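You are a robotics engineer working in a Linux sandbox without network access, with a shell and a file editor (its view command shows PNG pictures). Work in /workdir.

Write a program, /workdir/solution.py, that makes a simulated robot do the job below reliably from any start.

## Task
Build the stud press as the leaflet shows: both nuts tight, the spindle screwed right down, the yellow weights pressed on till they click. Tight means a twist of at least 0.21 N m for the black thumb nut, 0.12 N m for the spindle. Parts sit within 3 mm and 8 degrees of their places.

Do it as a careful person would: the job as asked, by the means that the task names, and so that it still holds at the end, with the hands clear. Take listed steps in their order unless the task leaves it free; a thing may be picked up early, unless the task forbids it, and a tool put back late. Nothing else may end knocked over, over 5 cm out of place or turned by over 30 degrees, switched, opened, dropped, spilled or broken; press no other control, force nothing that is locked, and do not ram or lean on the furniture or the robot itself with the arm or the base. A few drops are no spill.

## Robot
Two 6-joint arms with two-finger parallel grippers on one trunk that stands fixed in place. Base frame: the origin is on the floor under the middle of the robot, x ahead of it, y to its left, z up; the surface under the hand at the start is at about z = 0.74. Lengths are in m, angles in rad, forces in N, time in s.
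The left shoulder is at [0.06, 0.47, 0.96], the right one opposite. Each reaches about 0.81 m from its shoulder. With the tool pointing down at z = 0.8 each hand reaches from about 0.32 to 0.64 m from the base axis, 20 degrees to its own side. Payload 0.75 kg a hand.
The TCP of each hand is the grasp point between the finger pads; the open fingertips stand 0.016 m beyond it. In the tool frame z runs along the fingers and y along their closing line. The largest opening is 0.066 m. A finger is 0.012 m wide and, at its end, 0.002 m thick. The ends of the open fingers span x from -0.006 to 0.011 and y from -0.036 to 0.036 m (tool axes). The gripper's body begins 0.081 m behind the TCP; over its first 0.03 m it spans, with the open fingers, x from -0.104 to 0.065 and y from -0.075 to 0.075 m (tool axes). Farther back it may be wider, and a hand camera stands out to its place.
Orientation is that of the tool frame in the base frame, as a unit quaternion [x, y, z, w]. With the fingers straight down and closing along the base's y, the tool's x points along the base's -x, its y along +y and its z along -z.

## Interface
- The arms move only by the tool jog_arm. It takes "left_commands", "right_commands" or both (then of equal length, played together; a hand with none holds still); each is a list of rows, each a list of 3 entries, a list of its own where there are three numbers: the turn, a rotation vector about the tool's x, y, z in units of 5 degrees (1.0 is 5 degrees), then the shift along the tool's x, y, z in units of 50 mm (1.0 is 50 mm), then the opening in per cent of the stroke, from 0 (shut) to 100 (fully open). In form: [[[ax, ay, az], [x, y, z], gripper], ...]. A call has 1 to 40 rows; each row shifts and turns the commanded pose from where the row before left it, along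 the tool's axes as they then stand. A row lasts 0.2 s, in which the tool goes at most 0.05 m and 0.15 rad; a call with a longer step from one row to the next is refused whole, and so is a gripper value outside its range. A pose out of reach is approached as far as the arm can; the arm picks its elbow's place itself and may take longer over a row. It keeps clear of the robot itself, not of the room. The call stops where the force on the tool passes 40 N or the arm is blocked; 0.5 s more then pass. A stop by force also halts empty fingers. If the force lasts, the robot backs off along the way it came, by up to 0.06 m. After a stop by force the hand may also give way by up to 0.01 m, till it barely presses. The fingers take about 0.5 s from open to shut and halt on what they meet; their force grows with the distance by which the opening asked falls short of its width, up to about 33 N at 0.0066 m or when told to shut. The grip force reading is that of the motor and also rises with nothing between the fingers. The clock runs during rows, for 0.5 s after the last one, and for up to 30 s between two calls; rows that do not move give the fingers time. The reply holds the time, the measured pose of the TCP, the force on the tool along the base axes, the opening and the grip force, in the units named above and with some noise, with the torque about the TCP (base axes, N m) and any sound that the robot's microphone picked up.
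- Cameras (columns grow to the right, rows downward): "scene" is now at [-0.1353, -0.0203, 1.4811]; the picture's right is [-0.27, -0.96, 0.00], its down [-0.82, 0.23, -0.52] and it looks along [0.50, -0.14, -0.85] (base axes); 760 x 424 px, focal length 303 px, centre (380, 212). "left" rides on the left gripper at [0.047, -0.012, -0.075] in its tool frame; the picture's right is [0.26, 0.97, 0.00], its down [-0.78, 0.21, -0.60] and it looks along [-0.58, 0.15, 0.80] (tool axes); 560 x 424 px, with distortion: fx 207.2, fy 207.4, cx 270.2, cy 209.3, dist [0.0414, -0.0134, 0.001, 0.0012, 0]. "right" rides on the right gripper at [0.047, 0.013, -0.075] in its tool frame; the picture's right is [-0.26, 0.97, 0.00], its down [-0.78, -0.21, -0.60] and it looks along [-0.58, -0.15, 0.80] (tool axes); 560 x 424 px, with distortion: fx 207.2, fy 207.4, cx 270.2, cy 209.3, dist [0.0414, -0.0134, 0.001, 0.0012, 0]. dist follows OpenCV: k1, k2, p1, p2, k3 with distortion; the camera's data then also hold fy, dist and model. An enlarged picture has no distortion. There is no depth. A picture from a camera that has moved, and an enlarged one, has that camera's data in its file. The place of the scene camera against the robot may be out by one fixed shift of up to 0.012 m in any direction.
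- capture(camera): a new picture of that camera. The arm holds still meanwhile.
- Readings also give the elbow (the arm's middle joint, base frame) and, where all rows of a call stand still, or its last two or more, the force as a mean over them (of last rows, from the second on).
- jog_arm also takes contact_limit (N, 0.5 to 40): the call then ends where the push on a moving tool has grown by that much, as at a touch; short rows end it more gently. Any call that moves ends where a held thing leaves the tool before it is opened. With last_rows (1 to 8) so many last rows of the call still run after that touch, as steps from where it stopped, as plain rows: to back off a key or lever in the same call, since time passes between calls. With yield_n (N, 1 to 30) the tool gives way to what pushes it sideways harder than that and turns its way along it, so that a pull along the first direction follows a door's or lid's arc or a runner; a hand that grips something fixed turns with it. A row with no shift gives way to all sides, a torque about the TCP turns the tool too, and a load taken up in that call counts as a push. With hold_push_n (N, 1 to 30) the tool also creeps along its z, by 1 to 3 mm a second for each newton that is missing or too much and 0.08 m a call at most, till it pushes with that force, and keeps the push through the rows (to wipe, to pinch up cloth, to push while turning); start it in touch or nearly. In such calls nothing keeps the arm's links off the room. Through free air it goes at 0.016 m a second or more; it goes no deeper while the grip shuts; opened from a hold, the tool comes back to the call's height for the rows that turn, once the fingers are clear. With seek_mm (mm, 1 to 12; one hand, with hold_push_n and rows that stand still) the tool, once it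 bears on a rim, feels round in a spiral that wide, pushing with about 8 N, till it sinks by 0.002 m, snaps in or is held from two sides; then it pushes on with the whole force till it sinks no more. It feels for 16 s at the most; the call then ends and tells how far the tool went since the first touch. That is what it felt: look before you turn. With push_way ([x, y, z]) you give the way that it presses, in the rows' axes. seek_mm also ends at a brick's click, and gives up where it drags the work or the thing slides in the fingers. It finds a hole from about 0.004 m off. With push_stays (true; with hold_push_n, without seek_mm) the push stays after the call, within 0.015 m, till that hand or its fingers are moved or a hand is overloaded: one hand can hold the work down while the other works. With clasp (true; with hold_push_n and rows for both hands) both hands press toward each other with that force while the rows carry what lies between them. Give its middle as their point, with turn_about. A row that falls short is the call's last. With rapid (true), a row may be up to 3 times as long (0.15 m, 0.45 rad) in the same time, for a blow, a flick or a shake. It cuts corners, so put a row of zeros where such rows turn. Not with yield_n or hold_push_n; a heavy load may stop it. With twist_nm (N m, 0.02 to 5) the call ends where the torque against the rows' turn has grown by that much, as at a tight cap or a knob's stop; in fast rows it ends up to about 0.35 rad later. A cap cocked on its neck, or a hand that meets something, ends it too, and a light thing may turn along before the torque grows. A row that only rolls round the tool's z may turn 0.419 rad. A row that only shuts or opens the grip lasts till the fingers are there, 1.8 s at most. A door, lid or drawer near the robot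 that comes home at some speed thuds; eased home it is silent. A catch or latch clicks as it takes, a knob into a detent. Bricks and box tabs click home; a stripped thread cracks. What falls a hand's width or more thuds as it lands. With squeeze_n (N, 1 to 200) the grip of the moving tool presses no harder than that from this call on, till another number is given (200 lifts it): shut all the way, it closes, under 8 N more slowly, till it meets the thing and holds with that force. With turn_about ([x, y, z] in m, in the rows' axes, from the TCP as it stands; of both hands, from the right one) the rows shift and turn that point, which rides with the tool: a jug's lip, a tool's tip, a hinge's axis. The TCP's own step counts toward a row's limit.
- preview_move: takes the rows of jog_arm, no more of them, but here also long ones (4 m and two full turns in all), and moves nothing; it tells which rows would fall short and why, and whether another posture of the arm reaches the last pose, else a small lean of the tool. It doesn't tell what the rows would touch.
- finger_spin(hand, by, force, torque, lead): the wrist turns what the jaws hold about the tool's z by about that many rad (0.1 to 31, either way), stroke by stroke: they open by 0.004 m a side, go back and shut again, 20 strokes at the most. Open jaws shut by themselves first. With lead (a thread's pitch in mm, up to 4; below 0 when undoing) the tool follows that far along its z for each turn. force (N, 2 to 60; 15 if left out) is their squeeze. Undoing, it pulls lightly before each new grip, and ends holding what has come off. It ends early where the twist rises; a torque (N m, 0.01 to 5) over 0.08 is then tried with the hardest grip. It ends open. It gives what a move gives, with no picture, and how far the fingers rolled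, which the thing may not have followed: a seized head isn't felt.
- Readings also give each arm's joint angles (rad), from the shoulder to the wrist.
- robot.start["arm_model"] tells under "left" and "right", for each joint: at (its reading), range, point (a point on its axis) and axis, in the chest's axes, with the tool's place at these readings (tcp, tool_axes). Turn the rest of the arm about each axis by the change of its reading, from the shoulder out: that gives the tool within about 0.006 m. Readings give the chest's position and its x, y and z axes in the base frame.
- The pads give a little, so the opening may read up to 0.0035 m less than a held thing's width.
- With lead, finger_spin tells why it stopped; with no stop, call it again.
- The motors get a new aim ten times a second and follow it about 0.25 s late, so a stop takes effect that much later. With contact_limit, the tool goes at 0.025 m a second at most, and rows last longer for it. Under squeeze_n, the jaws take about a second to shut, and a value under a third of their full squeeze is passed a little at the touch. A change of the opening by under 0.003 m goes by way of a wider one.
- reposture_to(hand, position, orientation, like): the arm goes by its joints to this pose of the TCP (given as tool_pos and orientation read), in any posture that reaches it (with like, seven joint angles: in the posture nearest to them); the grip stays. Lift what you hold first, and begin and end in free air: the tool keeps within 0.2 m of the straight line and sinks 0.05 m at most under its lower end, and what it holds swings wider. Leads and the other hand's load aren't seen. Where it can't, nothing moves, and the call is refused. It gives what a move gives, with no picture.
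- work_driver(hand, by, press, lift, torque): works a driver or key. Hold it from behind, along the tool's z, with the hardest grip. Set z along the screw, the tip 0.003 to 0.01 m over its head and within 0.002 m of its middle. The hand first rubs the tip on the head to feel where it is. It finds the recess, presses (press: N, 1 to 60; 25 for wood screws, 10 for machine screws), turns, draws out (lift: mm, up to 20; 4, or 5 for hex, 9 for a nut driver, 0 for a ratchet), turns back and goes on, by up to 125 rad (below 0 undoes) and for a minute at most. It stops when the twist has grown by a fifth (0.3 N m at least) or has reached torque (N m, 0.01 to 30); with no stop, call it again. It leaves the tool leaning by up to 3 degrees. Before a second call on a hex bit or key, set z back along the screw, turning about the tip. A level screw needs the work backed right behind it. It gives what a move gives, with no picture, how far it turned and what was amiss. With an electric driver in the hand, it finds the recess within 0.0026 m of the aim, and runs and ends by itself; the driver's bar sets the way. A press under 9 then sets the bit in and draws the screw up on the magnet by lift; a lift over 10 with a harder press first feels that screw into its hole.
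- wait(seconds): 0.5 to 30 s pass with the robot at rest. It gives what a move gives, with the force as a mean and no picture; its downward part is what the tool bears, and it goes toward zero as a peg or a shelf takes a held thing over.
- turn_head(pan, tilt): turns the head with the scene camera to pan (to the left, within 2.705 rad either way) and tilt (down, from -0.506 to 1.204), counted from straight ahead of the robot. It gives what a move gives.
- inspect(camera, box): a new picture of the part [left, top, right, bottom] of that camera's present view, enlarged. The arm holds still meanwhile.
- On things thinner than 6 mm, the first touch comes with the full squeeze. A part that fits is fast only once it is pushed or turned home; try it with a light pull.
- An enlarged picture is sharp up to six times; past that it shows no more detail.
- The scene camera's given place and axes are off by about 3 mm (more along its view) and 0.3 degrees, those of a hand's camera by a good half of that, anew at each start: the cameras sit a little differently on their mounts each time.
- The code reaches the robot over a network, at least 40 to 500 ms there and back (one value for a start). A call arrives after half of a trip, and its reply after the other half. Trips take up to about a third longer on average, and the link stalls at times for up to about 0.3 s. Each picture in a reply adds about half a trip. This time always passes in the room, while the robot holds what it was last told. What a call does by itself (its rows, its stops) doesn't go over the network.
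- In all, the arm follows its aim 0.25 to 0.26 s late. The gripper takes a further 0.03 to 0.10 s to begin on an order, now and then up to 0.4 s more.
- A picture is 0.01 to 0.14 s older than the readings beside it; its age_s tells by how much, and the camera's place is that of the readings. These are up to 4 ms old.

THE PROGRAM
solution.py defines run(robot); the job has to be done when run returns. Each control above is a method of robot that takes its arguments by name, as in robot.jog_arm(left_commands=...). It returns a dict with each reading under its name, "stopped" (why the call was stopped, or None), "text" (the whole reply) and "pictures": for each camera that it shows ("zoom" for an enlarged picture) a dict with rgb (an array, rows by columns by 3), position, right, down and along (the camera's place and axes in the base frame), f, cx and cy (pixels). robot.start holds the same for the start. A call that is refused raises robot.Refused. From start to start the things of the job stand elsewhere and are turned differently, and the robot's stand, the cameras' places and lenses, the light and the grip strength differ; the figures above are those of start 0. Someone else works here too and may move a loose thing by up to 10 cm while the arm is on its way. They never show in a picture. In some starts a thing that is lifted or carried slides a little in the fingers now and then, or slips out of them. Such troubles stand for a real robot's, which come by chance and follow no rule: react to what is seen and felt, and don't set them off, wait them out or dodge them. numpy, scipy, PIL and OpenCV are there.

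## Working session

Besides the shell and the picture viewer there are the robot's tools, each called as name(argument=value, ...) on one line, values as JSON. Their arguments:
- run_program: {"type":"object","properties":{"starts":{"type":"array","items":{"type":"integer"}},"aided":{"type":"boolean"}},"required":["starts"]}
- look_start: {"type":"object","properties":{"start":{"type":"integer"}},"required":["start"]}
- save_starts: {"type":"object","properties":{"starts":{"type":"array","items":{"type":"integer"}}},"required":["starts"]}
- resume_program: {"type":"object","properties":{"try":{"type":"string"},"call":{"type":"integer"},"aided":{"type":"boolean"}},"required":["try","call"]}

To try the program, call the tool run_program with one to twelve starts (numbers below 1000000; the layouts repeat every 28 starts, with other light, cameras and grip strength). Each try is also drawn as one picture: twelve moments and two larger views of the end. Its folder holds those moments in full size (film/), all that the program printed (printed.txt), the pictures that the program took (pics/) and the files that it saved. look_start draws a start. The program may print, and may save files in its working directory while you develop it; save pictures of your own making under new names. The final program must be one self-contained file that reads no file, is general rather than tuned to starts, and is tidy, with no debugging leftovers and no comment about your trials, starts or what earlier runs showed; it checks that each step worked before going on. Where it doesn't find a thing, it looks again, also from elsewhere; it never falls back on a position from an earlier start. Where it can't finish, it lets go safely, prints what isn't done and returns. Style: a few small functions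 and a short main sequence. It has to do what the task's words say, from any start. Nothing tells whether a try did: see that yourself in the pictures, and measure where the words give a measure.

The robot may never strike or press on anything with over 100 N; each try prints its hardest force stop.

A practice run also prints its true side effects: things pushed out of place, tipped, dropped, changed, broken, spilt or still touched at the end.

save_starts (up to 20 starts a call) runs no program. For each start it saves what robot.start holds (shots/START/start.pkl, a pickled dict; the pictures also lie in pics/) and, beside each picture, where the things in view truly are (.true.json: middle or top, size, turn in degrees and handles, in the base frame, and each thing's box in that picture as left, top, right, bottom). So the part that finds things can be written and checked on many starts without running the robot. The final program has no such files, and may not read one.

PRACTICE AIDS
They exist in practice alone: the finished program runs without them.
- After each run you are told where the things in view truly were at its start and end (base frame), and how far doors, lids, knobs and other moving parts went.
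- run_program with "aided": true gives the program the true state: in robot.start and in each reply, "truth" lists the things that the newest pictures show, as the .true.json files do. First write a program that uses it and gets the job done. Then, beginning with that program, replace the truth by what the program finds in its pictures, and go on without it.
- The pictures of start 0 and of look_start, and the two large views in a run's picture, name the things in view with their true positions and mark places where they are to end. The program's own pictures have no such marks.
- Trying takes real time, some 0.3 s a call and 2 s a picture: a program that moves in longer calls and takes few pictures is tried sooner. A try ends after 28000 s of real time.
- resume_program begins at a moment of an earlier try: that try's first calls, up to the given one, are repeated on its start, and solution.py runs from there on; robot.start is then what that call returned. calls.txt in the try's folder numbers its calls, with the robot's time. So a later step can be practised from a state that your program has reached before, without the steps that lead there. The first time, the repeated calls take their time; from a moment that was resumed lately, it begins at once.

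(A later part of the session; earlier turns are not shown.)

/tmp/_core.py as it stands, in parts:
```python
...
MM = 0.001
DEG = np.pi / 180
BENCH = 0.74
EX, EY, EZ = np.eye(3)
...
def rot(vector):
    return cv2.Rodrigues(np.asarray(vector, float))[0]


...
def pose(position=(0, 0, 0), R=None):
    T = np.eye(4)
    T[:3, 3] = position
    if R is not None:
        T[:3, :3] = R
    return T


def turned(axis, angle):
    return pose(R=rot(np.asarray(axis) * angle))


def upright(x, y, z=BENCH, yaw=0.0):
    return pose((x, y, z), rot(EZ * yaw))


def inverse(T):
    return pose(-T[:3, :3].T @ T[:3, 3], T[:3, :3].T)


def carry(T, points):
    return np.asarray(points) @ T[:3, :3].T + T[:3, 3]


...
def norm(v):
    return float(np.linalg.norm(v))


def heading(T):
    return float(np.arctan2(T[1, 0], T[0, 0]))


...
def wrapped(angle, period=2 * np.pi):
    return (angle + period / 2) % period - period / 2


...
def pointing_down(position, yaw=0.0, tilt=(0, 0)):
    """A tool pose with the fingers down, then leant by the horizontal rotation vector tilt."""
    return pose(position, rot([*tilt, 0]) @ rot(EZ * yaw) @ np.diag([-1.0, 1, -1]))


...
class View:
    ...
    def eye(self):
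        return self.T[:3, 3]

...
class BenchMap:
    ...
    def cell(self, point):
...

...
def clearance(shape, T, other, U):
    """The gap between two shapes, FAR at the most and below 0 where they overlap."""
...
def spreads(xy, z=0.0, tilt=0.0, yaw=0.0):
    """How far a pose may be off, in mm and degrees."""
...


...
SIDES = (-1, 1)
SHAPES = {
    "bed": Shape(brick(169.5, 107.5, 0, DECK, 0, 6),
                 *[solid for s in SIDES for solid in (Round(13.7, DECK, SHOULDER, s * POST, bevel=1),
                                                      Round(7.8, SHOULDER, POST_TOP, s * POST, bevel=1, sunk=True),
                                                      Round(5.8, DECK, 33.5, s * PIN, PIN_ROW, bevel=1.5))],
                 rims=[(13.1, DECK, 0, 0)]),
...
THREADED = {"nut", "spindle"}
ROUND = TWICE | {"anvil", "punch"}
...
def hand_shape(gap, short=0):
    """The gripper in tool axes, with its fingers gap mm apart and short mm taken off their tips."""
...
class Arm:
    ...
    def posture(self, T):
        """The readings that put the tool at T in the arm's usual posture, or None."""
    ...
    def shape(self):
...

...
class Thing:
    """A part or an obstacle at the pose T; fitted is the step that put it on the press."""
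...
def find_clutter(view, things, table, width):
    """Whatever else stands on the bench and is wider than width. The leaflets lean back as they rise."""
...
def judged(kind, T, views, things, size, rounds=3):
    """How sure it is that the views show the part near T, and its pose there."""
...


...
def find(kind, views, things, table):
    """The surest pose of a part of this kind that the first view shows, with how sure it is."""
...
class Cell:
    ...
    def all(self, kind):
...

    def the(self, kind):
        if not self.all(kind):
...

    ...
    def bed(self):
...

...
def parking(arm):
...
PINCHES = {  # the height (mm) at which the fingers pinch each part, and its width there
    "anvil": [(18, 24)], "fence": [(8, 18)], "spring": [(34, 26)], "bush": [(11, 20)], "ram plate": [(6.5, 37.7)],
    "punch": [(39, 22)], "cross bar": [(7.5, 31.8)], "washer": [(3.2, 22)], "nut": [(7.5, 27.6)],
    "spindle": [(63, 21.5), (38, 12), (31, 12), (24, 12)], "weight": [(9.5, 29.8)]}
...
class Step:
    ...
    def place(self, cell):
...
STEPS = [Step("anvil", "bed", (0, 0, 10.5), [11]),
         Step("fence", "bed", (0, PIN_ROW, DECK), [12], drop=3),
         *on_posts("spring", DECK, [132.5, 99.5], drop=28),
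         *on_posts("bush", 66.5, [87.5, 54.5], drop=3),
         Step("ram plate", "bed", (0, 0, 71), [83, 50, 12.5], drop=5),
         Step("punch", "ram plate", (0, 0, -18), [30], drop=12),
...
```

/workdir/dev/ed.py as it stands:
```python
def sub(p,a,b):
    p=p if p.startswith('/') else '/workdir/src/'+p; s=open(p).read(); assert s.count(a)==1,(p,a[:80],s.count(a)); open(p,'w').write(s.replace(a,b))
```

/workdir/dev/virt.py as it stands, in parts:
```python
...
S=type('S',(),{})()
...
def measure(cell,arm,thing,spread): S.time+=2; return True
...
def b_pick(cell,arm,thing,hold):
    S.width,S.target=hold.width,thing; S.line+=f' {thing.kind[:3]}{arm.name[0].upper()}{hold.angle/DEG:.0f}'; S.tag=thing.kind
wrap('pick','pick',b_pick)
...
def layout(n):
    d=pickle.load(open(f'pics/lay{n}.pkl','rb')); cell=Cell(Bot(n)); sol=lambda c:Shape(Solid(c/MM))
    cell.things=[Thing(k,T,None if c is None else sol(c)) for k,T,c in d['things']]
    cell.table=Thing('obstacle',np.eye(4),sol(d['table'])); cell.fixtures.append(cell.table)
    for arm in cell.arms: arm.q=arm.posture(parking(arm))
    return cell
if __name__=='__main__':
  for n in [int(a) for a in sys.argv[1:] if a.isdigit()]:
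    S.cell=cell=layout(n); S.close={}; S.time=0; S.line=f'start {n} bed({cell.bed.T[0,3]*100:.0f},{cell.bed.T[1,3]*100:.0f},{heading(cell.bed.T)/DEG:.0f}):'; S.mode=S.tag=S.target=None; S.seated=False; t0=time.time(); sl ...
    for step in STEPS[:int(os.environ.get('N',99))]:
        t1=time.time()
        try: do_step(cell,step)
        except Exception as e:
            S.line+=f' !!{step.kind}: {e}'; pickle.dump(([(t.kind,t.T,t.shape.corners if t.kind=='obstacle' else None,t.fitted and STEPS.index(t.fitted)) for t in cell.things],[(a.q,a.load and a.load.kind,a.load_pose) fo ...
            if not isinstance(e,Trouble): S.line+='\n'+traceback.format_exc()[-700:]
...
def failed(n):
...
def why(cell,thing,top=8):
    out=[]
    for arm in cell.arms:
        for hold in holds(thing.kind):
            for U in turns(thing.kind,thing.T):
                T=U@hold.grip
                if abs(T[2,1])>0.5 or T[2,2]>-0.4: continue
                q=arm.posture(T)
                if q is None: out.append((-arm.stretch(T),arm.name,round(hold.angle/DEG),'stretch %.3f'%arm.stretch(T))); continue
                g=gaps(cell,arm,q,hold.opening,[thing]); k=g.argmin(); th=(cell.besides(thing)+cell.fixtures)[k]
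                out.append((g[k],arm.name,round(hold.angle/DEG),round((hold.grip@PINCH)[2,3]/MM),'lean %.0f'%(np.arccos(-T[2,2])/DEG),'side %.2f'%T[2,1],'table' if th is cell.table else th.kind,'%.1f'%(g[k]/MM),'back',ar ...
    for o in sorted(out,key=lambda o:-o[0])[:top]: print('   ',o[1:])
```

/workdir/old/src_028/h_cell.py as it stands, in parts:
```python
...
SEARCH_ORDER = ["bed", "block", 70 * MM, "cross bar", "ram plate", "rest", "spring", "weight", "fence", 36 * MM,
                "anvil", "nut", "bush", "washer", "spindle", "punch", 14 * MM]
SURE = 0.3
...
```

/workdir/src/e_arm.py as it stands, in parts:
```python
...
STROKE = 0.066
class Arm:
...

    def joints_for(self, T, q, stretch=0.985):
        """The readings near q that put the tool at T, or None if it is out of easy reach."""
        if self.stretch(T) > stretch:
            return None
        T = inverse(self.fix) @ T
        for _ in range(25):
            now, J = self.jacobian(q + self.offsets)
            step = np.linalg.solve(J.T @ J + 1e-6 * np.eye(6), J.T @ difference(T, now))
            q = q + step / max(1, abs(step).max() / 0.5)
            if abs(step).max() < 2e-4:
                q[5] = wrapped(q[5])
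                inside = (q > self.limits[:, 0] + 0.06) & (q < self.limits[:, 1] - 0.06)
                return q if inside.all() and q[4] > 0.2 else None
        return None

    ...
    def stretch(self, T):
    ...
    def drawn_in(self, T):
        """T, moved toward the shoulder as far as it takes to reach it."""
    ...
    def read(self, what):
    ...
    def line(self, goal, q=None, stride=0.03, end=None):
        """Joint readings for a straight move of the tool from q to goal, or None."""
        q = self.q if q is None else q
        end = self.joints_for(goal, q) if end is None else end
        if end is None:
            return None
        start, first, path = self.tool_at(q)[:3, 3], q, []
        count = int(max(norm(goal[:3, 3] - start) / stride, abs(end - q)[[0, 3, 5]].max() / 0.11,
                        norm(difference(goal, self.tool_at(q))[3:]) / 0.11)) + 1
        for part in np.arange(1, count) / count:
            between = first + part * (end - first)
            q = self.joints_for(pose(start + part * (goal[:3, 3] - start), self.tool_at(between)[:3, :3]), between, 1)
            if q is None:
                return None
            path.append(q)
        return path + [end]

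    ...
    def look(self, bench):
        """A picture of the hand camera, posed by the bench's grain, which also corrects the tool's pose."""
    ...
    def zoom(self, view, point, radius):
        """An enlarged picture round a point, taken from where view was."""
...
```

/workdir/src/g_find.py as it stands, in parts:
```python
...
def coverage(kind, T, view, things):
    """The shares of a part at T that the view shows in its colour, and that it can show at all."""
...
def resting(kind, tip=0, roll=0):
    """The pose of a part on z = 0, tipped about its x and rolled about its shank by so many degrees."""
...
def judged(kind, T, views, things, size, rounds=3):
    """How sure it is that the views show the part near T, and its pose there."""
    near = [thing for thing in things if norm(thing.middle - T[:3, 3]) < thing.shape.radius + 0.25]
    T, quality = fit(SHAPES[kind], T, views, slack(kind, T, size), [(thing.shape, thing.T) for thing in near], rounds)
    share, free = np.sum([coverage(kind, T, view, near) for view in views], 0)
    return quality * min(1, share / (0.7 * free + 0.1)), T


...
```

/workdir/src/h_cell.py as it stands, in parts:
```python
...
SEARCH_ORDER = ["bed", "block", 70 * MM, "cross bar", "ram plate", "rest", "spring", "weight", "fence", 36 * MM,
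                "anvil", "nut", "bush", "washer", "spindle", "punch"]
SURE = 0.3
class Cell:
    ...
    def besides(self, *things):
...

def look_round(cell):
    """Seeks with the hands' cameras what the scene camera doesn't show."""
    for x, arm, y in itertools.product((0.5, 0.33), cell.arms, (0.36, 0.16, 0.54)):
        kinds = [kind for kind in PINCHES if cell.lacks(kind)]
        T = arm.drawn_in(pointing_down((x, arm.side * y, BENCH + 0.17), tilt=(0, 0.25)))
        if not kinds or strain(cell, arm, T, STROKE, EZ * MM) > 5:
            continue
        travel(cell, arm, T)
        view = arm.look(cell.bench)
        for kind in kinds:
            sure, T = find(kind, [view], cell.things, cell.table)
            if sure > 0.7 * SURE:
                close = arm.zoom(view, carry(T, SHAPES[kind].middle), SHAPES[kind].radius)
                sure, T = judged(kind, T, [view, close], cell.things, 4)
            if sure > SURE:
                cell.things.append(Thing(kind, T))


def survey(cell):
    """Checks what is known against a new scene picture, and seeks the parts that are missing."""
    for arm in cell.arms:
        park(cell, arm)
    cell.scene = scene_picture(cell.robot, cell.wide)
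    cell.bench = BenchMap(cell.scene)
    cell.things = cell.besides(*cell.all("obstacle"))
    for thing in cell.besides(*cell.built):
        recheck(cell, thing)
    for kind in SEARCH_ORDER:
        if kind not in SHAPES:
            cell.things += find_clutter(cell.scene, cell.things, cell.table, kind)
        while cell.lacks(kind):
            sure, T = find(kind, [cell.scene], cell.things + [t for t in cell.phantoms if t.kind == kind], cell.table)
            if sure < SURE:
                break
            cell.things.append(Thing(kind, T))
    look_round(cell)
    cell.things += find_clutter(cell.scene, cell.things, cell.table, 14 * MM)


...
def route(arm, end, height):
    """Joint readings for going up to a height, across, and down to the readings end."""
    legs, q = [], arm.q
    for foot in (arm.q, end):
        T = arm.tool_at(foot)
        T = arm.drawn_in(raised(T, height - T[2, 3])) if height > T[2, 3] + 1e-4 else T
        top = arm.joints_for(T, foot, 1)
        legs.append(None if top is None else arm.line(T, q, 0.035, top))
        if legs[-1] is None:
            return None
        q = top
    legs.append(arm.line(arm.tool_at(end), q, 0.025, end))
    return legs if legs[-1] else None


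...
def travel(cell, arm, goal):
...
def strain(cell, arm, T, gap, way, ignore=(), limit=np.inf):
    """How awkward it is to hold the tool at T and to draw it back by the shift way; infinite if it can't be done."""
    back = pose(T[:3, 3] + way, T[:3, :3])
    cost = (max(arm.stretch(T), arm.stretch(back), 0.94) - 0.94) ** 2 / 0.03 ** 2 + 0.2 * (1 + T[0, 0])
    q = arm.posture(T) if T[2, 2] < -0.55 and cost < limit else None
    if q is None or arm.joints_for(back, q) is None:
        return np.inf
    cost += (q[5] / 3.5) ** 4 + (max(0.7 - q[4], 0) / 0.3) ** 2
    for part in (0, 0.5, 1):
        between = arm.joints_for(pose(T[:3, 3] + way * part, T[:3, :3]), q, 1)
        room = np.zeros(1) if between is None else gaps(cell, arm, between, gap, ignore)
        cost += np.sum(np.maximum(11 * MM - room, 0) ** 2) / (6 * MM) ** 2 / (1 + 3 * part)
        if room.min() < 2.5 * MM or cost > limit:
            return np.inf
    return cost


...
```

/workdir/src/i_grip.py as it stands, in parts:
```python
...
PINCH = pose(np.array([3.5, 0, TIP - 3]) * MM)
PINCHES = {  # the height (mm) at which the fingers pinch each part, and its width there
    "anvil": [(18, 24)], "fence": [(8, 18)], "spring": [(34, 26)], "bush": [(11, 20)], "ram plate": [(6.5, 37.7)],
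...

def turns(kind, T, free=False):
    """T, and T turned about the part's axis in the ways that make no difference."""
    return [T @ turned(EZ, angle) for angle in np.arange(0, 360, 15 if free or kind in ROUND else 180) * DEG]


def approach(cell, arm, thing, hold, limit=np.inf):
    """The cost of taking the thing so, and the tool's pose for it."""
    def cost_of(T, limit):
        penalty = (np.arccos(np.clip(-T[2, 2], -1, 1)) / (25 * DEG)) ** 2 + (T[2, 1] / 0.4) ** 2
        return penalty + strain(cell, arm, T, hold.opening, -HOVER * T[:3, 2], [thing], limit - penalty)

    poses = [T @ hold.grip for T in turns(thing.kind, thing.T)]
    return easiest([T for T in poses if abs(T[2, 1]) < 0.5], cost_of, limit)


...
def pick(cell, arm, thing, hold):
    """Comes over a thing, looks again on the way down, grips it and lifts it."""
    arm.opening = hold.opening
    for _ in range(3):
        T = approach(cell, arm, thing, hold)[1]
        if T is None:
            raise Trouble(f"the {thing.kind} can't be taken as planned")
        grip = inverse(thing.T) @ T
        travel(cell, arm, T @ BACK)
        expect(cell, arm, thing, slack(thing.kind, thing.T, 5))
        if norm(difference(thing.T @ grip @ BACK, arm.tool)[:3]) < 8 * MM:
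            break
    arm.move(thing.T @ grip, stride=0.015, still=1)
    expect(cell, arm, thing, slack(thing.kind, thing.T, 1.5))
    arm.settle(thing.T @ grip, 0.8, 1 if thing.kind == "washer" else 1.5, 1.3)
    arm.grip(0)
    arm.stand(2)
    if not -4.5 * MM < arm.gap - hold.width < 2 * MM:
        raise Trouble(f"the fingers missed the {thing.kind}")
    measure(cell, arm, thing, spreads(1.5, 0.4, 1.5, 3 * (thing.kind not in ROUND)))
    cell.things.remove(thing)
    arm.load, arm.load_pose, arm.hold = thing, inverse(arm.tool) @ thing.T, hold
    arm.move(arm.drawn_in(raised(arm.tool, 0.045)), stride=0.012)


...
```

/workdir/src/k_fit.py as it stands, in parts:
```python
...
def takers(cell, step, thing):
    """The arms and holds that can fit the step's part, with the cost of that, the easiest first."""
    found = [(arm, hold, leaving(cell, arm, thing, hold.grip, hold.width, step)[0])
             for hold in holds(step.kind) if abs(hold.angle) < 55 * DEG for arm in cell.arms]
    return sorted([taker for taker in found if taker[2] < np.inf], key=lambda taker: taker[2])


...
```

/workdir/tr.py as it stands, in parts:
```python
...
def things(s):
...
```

View /workdir/pics/m.png

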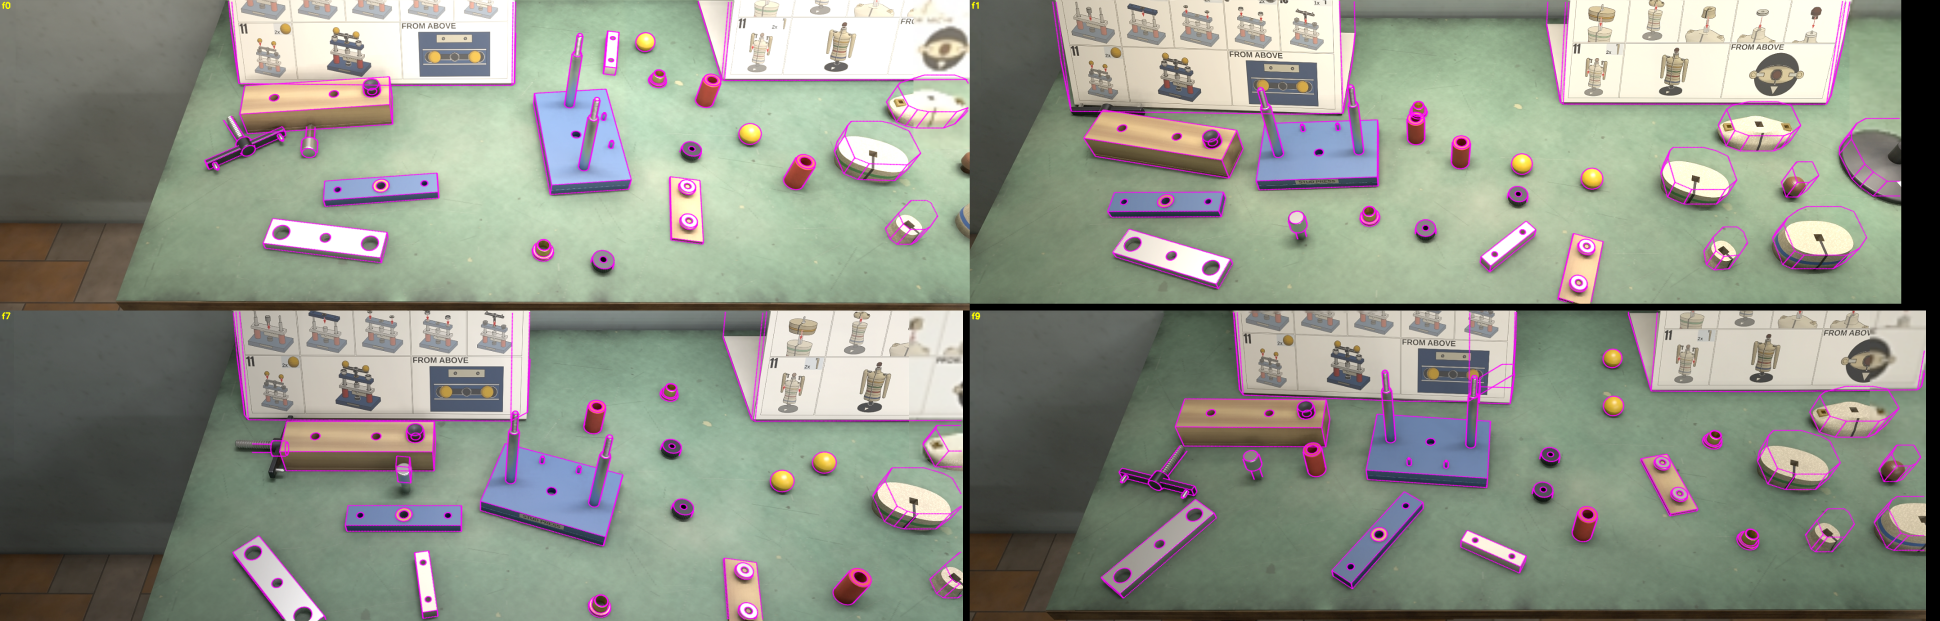

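```bash
cd /workdir; ./py - <<'EOF'
from ed import sub
sub('e_arm.py','''    def joints_for(self, T, q, stretch=0.985):
        """The readings near q that put the tool at T, or None if it is out of easy reach."""
        if self.stretch(T) > stretch:
            return None
''','''    def joints_for(self, T, q, passing=False):
        """The readings near q that put the tool at T, or None if it is out of easy reach. In passing, the roll may fall short."""
        if self.stretch(T) > (1 if passing else 0.985):
            return None
''')
sub('e_arm.py','''                q[5] = wrapped(q[5])
''','''                q[5] = q[5].clip(-2.98, 2.98) if passing else wrapped(q[5])
''')
sub('e_arm.py','between)[:3, :3]), between, 1)','between)[:3, :3]), between, True)')
sub('h_cell.py','arm.joints_for(T, foot, 1)','arm.joints_for(T, foot, True)')
sub('h_cell.py','T[:3, :3]), q, 1)','T[:3, :3]), q, True)')
sub('h_cell.py','cost += (q[5] / 3.5) ** 4 +','cost += (q[5] / 3.5) ** 4 + (max(abs(q[5]) - 2.7, 0) / 0.15) ** 2 +')
s=open('src/h_cell.py').read()
a=s.index('def look_round(cell):'); b=s.index('def survey(cell):')
s=s[:a]+'''def look_round(cell, kind, known):
    """Seeks with the hands' cameras a part that the scene camera doesn't show."""
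    for x, arm, y in itertools.product((0.52, 0.33), cell.arms, (0.36, 0.16, 0.54)):
        T = arm.drawn_in(pointing_down((x, arm.side * y, BENCH + 0.15), tilt=(0, 0.15)))
        if strain(cell, arm, T, STROKE, EZ * MM) > 5:
            continue
        travel(cell, arm, T)
        view = arm.look(cell.bench)
        sure, T = find(kind, [view], known, cell.table)
        if sure > 0.5 * SURE:
            close = arm.zoom(view, carry(T, SHAPES[kind].middle), SHAPES[kind].radius + 0.02)
            close.bench_tone = view.bench_tone + cell.tone_shift(view, close)
            sure, T = judged(kind, T, [view, close], known, 6)
        if sure > SURE:
            return T
    return None


def seek(cell, kind):
    known = cell.things + [thing for thing in cell.phantoms if thing.kind == kind]
    sure, T = find(kind, [cell.scene], known, cell.table)
    if sure > SURE:
        return T
    if kind in PINCHES:
        walls = find_clutter(cell.scene, cell.things, cell.table, 14 * MM)
        cell.things += walls
        T = look_round(cell, kind, known)
        cell.things = cell.besides(*walls)
        return T
    return None


'''+s[b:]
s=s.replace('''            sure, T = find(kind, [cell.scene], cell.things + [t for t in cell.phantoms if t.kind == kind], cell.table)
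            if sure < SURE:
                break
            cell.things.append(Thing(kind, T))
    look_round(cell)
    cell.things += find_clutter(cell.scene, cell.things, cell.table, 14 * MM)
''','''            T = seek(cell, kind)
            if T is None:
                break
            cell.things.append(Thing(kind, T))
''').replace('"spindle", "punch"]','"spindle", "punch", 14 * MM]')
s=s.replace('''    if kind in PINCHES:
        walls = find_clutter(cell.scene, cell.things, cell.table, 14 * MM)
        cell.things += walls
        T = look_round(cell, kind, known)
        cell.things = cell.besides(*walls)
        return T
    return None
''','''    return look_round(cell, kind, known) if kind in PINCHES else None
''').replace('''            close.bench_tone = view.bench_tone + cell.tone_shift(view, close)
''','')
open('src/h_cell.py','w').write(s)
EOF
grep -n "bench_tone" src/*.py | cut -c1-150; sed -n '/^def zoom\|    def zoom/,/return/p' src/e_arm.py | head -3; python3 - <<'EOF'
import pickle
for n in (1,4,7,10):
    d=pickle.load(open(f'/workdir/pics/lay{n}.pkl','rb'))['truth']
    print(n,{k:v for k,v in d['spindle'][0].items() if k not in('box','name')}, list(d) if n==1 else '')
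EOF
```

```text
src/b_view.py:40:    def bench_tone(self):
src/b_view.py:47:        r, g, b = cv2.split(blur(self.tone, 1) - self.bench_tone)
src/b_view.py:54:        light = (self.tone[::8, ::8] - self.bench_tone).mean(-1) * green
src/b_view.py:59:        r, g, b = np.moveaxis(sample(self.tone, pixels) - self.bench_tone, -1, 0)
src/b_view.py:196:    view.bench_tone = wide.bench_tone
src/e_arm.py:24:        self.sag, self.opening, self.bench_tone = SAG, STROKE, None
src/e_arm.py:228:        if self.bench_tone is not None:
src/e_arm.py:229:            view.bench_tone = self.bench_tone
src/h_cell.py:69:                tones.append(view.bench_tone)
src/h_cell.py:73:        arm.bench_tone = np.median(tones, 0)
    def zoom(self, view, point, radius):
        """An enlarged picture round a point, taken from where view was."""
        half = np.clip(radius * view.focal[0] / norm(point - view.eye) * 1.2, 36, 150) * np.array([4 / 3, 1])
1 {'centre': [0.526, 0.487, 0.751], 'size': [0.116, 0.022, 0.083], 'yaw': -94.0, 'tilt': 90, 'foot_top_z': [0.736, 0.766]} ['press bed', 'black anvil die', 'white fence bar', 'ram plate', 'steel punch die', 'blue cross bar', 'red rubber spring', 'brass guide bush', 'thick washer', 'black thumb nut', 'spindle', 'yellow fly weight']
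4 {'centre': [0.557, 0.54, 0.751], 'size': [0.116, 0.022, 0.083], 'yaw': -41.0, 'tilt': 90, 'foot_top_z': [0.736, 0.766]} 
7 {'centre': [0.521, 0.301, 0.751], 'size': [0.116, 0.022, 0.083], 'yaw': -3.0, 'tilt': 90, 'foot_top_z': [0.736, 0.766]} 
10 {'centre': [0.596, 0.342, 0.751], 'size': [0.116, 0.022, 0.083], 'yaw': -138.0, 'tilt': 90, 'foot_top_z': [0.736, 0.766]} 
```

```bash
cd /workdir; ./py - <<'EOF'
from ed import sub
sub('g_find.py','''    share, free = np.sum([coverage(kind, T, view, near) for view in views], 0)
''','''    share, free = coverage(kind, T, views[0], near)
''')
s=open('src/i_grip.py').read()
a=s.index('PINCHES = {'); b=s.index('def turns(')
s=s[:a]+'''PINCHES = {  # where the fingers may pinch each part: its width and the height (mm), and what else Hold takes
    "anvil": [(24, 18)], "spring": [(26, 34)], "bush": [(20, 11)], "ram plate": [(37.7, 6.5)], "punch": [(22, 39)],
    "cross bar": [(31.8, 7.5)], "washer": [(22, 3.2)], "nut": [(27.6, 7.5)], "weight": [(29.8, 9.5)],
    "fence": [(18, 8, 0, (0, 0, 0), skew) for skew in (0, 20, -20, 38, -38)],
    "spindle": [(21.5, 63), *[(12, height, 0, (0, 0, 90)) for height in (38, 31, 24)],
                *[(7.5, 67.2, a * 26, (b * 90, 0, 0)) for a in SIDES for b in SIDES]]}
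HOVER = 0.05
BACK = pose(-EZ * HOVER)


class Hold:
    """A way to hold a part; grip is the tool's pose in the part's axes.

    The hand is leant by angle and turned by turn (degrees). With a skew it comes in askew, and
    the part swings into line as the fingers close.
    """

    def __init__(self, kind, angle, width, height, x=0, turn=(0, 0, 0), skew=0):
        self.angle, self.skew, self.awkward = angle, skew * DEG, abs(skew) / 10 + abs(x) / 10
        self.width, self.opening = width * MM, (width + 13 + abs(skew) * 0.9) * MM
        on_axis = pose(EX * PINCH[0, 3] * (kind in THREADED and not angle))
        self.grip = (pose((x * MM, 0, height * MM), rot(np.array(turn) * DEG))
                     @ pointing_down((0, 0, 0), tilt=(0, angle)) @ inverse(PINCH) @ on_axis)
        self.entry = turned(EZ, self.skew) @ self.grip


@lru_cache(maxsize=None)
def holds(kind):
    """The holds that keep the hand clear of the part itself, the straightest first."""
    found = [Hold(kind, angle, *pinch) for angle in sorted(np.arange(-16, 17) * 7.5 * DEG, key=abs) for pinch in PINCHES[kind]]
    return [hold for hold in found
            if clearance(hand_shape(round(hold.opening / MM)), hold.entry, SHAPES[kind], np.eye(4)) > 2.5 * MM]


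'''+s[b:]
open('src/i_grip.py','w').write(s)
sub('i_grip.py','''        penalty = (np.arccos(np.clip(-T[2, 2], -1, 1)) / (25 * DEG)) ** 2 + (T[2, 1] / 0.4) ** 2
''','''        penalty = hold.awkward + (np.arccos(np.clip(-T[2, 2], -1, 1)) / (25 * DEG)) ** 2 + (T[2, 1] / 0.4) ** 2
''')
sub('i_grip.py','poses = [T @ hold.grip for T in turns(thing.kind, thing.T)]','poses = [T @ hold.entry for T in turns(thing.kind, thing.T)]')
sub('i_grip.py','''    measure(cell, arm, thing, spreads(1.5, 0.4, 1.5, 3 * (thing.kind not in ROUND)))
''','''    thing.T = thing.T @ turned(EZ, hold.skew)
    measure(cell, arm, thing, spreads(1.5 + hold.awkward, 0.4, 1.5, 3 * (thing.kind not in ROUND)))
''')
sub('k_fit.py','if abs(hold.angle) < 55 * DEG for arm','if abs(hold.angle) < 55 * DEG and not hold.awkward for arm')
sub('/workdir/dev/virt.py','U@hold.grip','U@hold.entry')
sub('/workdir/dev/virt.py',"{hold.angle/DEG:.0f}'; S.tag","{hold.angle/DEG:.0f}'+(f'~{hold.awkward:.0f}' if hold.awkward else ''); S.tag")
sub('/workdir/dev/virt.py',"    for arm in cell.arms: arm.q=arm.posture(parking(arm))\n","""    for arm in cell.arms: arm.q=arm.posture(parking(arm))
    if n in (1,4,7):
        tr=d['truth']; off=cell.bed.middle-tr['press bed'][0]['centre']; t=tr['spindle'][0]
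        T=turned(EZ,(t['yaw']+{1:0,4:0,7:0}[n])*DEG)@resting('spindle',90); T[:2,3]+=(np.array(t['centre'])+off-carry(T,SHAPES['spindle'].middle))[:2]
        sp=Thing('spindle',T); cell.things=[x for x in cell.things if not(x.kind=='obstacle' and norm((x.middle-sp.middle)[:2])<0.06)]+[sp]
        if n==7:
            p=cell.the('punch'); p.T=upright(*(np.array(tr['steel punch die'][0]['centre'])+off)[:2]); cell.things=[x for x in cell.things if not(x.kind=='obstacle' and norm((x.middle-p.middle)[:2])<0.04)]
""")
EOF
./py - <<'EOF'
from virt import *
ims=[]
for n in (1,4,7,0):
    c=layout(n); t=c.the('spindle'); print(n,'foot',t.T[:3,3]/MM,'top',carry(t.T,EZ*0.07)/MM); 
    if n==0: c.things.remove(c.the('punch'))
    why(c,t,5)
c=layout(6); why(c,c.the('fence'),4)
for n in (0,2,3,9,10,11): print(n, round(heading(layout(n).the('spindle').T)/DEG), pickle.load(open(f'pics/lay{n}.pkl','rb'))['truth']['spindle'][0]['yaw'], layout(n).the('spindle').T[:3,2])
EOF
```

```text
1 foot [570.47 489.49  10.75] top [500.64 494.37  10.75]
    ('left', 60, 'stretch 1.400')
    ('left', -68, 'stretch 1.400')
    ('left', -60, 'stretch 1.401')
    ('left', 68, 'stretch 1.401')
    ('left', 60, 'stretch 1.405')
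4 foot [597.27 568.82  10.75] top [551.35 515.99  10.75]
    ('left', 15, 'stretch 1.428')
    ('left', -22, 'stretch 1.429')
    ('left', -15, 'stretch 1.429')
    ('left', 22, 'stretch 1.430')
    ('left', 7, 'stretch 1.434')
7 foot [514.74 341.27  10.75] top [511.08 271.37  10.75]
    ('left', 22, 'stretch 1.401')
    ('left', -22, 'stretch 1.401')
    ('left', -30, 'stretch 1.402')
    ('left', 30, 'stretch 1.403')
    ('left', 15, 'stretch 1.405')
0 foot [545.14 362.88 749.91] top [488.14 322.27 748.61]
    ('left', 0, 67, 'lean 3', 'side 0.02', 'table', '9.6', 'back', True)
    ('left', 0, 67, 'lean 3', 'side -0.02', 'table', '9.3', 'back', True)
    ('left', 7, 67, 'lean 5', 'side -0.02', 'table', '9.2', 'back', True)
    ('left', -7, 67, 'lean 5', 'side 0.02', 'table', '9.2', 'back', True)
    ('left', -7, 67, 'lean 10', 'side -0.02', 'table', '8.6', 'back', True)
    ('right', 60, 'stretch 0.993')
    ('right', -60, 'stretch 0.995')
    ('right', -38, 'stretch 0.995')
    ('right', 52, 'stretch 1.001')
0 -54 -57.0 [-0.81 -0.58 -0.02]
2 27 27.0 [ 0.45 -0.89  0.02]
3 -174 -175.0 [-0.1   0.99  0.02]
9 -107 -106.0 [-0.95  0.29  0.06]
10 -138 -138.0 [-0.66  0.75 -0.02]
11 90 91.0 [1.   0.01 0.02]
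```

```bash
cd /workdir; ./py - <<'EOF'
from ed import sub
sub('/workdir/dev/virt.py',"T=turned(EZ,(t['yaw']+{1:0,4:0,7:0}[n])*DEG)","T=upright(0,0,BENCH,(t['yaw']+{1:180,4:180,7:0}[n])*DEG)")
sub('/workdir/dev/virt.py',"    for step in STEPS[:int(os.environ.get('N',99))]:\n        t1=time.time()\n","""    for step in STEPS[:int(os.environ.get('N',99))]:
        t1=time.time()
        if os.environ.get('ONLY') and step.kind not in os.environ['ONLY'] and cell.built:
            t=[t for t in cell.all(step.kind) if not t.fitted][0]; t.T,t.fitted=step.place(cell),step; continue
""")
EOF
export ONLY=fence,spindle,punch; (timeout 570 ./py dev/virt.py 0 1 4 6 > /tmp/v1 2>&1 &  timeout 570 ./py dev/virt.py 7 8 9 11 > /tmp/v2 2>&1; wait); cat /tmp/v1 /tmp/v2 | cut -c1-900
```

```text
start 0 bed(50,-14,-175): busR0>(34,-20) croL0>(42,22) ramL0>(36,24) TOWR15>(35,3,128;33) TOWL15>(32,-1,91;2) anvL-30 fenR-38>(42,-6) fenR0 punL-52 spiL0~3>(44,40,lying) spiL-52 | sim 548s cpu 56s []
    close: anvil/put/hand/bed 1.0
start 1 bed(47,16,-88): busL0>(28,12) fenR0>(40,-28) nutL0>(28,18) sprR-22>(34,-14) TOWL15>(32,-1,-135;2) anvL0 fenR0 punL0 !!spindle: neither hand can take the spindle | sim 351s cpu 44s ['anvil 24s']
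start 4 bed(53,14,-81): nutL0>(32,14) fenL0>(34,20) TOWL30>(35,6,-156;39) sprR0>(34,-16) nutR0>(36,-22) TOWR15>(33,-2,-116;18) TOWR15>(31,-0,-93;1) anvL0 fenL0 punL45 spiL-90>(37,45,lying) spiL-52 | sim 568s cpu 50s ['anvil 22s']
start 6 bed(46,6,-81): sprL0>(28,10) busR0>(32,-14) ramL0>(30,20) TOWR30>(32,-1,-151;2) anvL0 !!fence: neither hand can take the fence | sim 224s cpu 18s []
start 7 bed(42,-11,-109): fenL0>(28,14) croL38>(40,24) TOWR15>(32,-0,-48;0) anvL22 fenL0 punL0 spiL-90>(36,30,lying) spiL-52 | sim 382s cpu 40s []
    close: anvil/put/hand/bed 1.7
start 8 bed(42,-2,-70): ramL0>(34,24) TOWL15>(35,4,-46;41) TOWL15>(32,-1,-86;1) anvL-30 fenR0 punL0 spiL-82>(33,11,lying) spiL-52 | sim 426s cpu 39s []
    close: anvil/put/hand/bed 1.0, fence/pick/hand/spring 1.8
start 9 bed(51,1,85): croL0>(36,20) TOWL30>(35,6,158;43) fenR0>(34,-14) TOWL15>(35,0,114;6) anvL22 fenR0 punL0 spiL82>(44,26,lying) spiL-52 | sim 464s cpu 48s []
    close: anvil/put/hand/bed 1.7
start 11 bed(57,-11,174): busR0>(32,-14) nutR0>(30,-8) fenL0>(40,28) ramL0>(40,34) TOWR15>(34,6,141;40) nutR0>(38,-14) TOWL15>(32,-1,97;1) anvL-30 fenL0 punL0 spiL-90>(31,11,lying) spiL-52 | sim 566s cpu 45s []
    close: anvil/put/hand/bed 1.0
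```

```bash
cd /workdir; ./py - <<'EOF'
from ed import sub
sub('i_grip.py','''    "fence": [(18, 8, 0, (0, 0, 0), skew) for skew in (0, 20, -20, 38, -38)],''','''    "fence": [(18, 8, x, (0, 0, 0), skew) for x in (0, 28, -28) for skew in (0, 20, -20, 40, -40)],''')
sub('i_grip.py','''        self.grip = (pose((x * MM, 0, height * MM), rot(np.array(turn) * DEG))
                     @ pointing_down((0, 0, 0), tilt=(0, angle)) @ inverse(PINCH) @ on_axis)
        self.entry = turned(EZ, self.skew) @ self.grip
''','''        spot = pose((x * MM, 0, height * MM), rot(np.array(turn) * DEG))
        self.grip, self.entry = (spot @ pointing_down((0, 0, 0), yaw) @ turned(EY, angle) @ inverse(PINCH) @ on_axis
                                 for yaw in (0, skew * DEG))
''')
sub('i_grip.py','self.angle, self.skew, self.awkward = angle, skew * DEG, abs(skew) / 10 + abs(x) / 10','self.angle, self.awkward = angle, abs(skew) / 10 + abs(x) / 10')
sub('i_grip.py','''    thing.T = thing.T @ turned(EZ, hold.skew)
''','''    thing.T = thing.T @ grip @ inverse(hold.entry) @ hold.entry @ inverse(hold.grip)
''')
sub('i_grip.py',' @ grip @ inverse(hold.entry) @ hold.entry @ inverse(hold.grip)',' @ grip @ inverse(hold.grip)')
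EOF
./py - <<'EOF'
from virt import *
print(np.allclose(pointing_down((0,0,0),0)@turned(EY,0.3),pointing_down((0,0,0),tilt=(0,0.3))))
c=failed(1); why(c,c.the('spindle'),8)
for t in c.all('obstacle')+c.all('block'):
    P=carry(t.T,t.shape.corners); P=P[P[:,2]<BENCH+0.001]
    if P[:,1].max()>0.4: print(t.kind,np.round(P[:,:2]/MM).tolist())
print(c.the('spindle').T[:3,3],carry(c.the('spindle').T,[(0.057,0,0.067),(-0.057,0,0.067)]))
c=failed(6); why(c,c.the('fence'),8)
EOF
```

```text
True
    ('left', -7, 67, 'lean 8', 'side 0.00', 'obstacle', '2.1', 'back', True)
    ('left', 0, 67, 'lean 0', 'side 0.00', 'obstacle', '1.9', 'back', True)
    ('left', 0, 67, 'lean 0', 'side 0.00', 'obstacle', '1.9', 'back', True)
    ('left', 7, 67, 'lean 8', 'side 0.00', 'obstacle', '1.9', 'back', True)
    ('left', -15, 67, 'lean 15', 'side 0.00', 'block', '1.6', 'back', True)
    ('left', 15, 67, 'lean 15', 'side 0.00', 'obstacle', '1.2', 'back', True)
    ('left', 7, 67, 'lean 8', 'side 0.00', 'block', '0.9', 'back', True)
    ('left', -7, 67, 'lean 8', 'side 0.00', 'block', '0.6', 'back', True)
obstacle [[796.0, 614.0], [680.0, 614.0], [566.0, 558.0], [560.0, 210.0], [562.0, 130.0], [678.0, 124.0], [752.0, 124.0], [800.0, 152.0], [800.0, 610.0]]
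block [[475.0, 491.0], [530.0, 480.0], [435.0, 285.0], [490.0, 274.0]]
[0.49 0.5  0.75] [[0.56 0.55 0.75]
 [0.55 0.43 0.75]]
    ('right', -45, 8, 'lean 45', 'side 0.00', 'table', '3.8', 'back', True)
    ('right', -52, 8, 'lean 52', 'side 0.00', 'weight', '3.0', 'back', True)
    ('right', -60, 8, 'lean 60', 'side 0.00', 'table', '-4.6', 'back', True)
    ('right', 45, 8, 'lean 45', 'side 0.00', 'weight', '-5.9', 'back', True)
    ('right', 52, 8, 'lean 52', 'side 0.00', 'table', '-19.2', 'back', True)
    ('right', 60, 8, 'lean 60', 'side 0.00', 'table', '-38.9', 'back', True)
    ('right', 38, 'stretch 0.968')
    ('right', -38, 'stretch 0.975')
```

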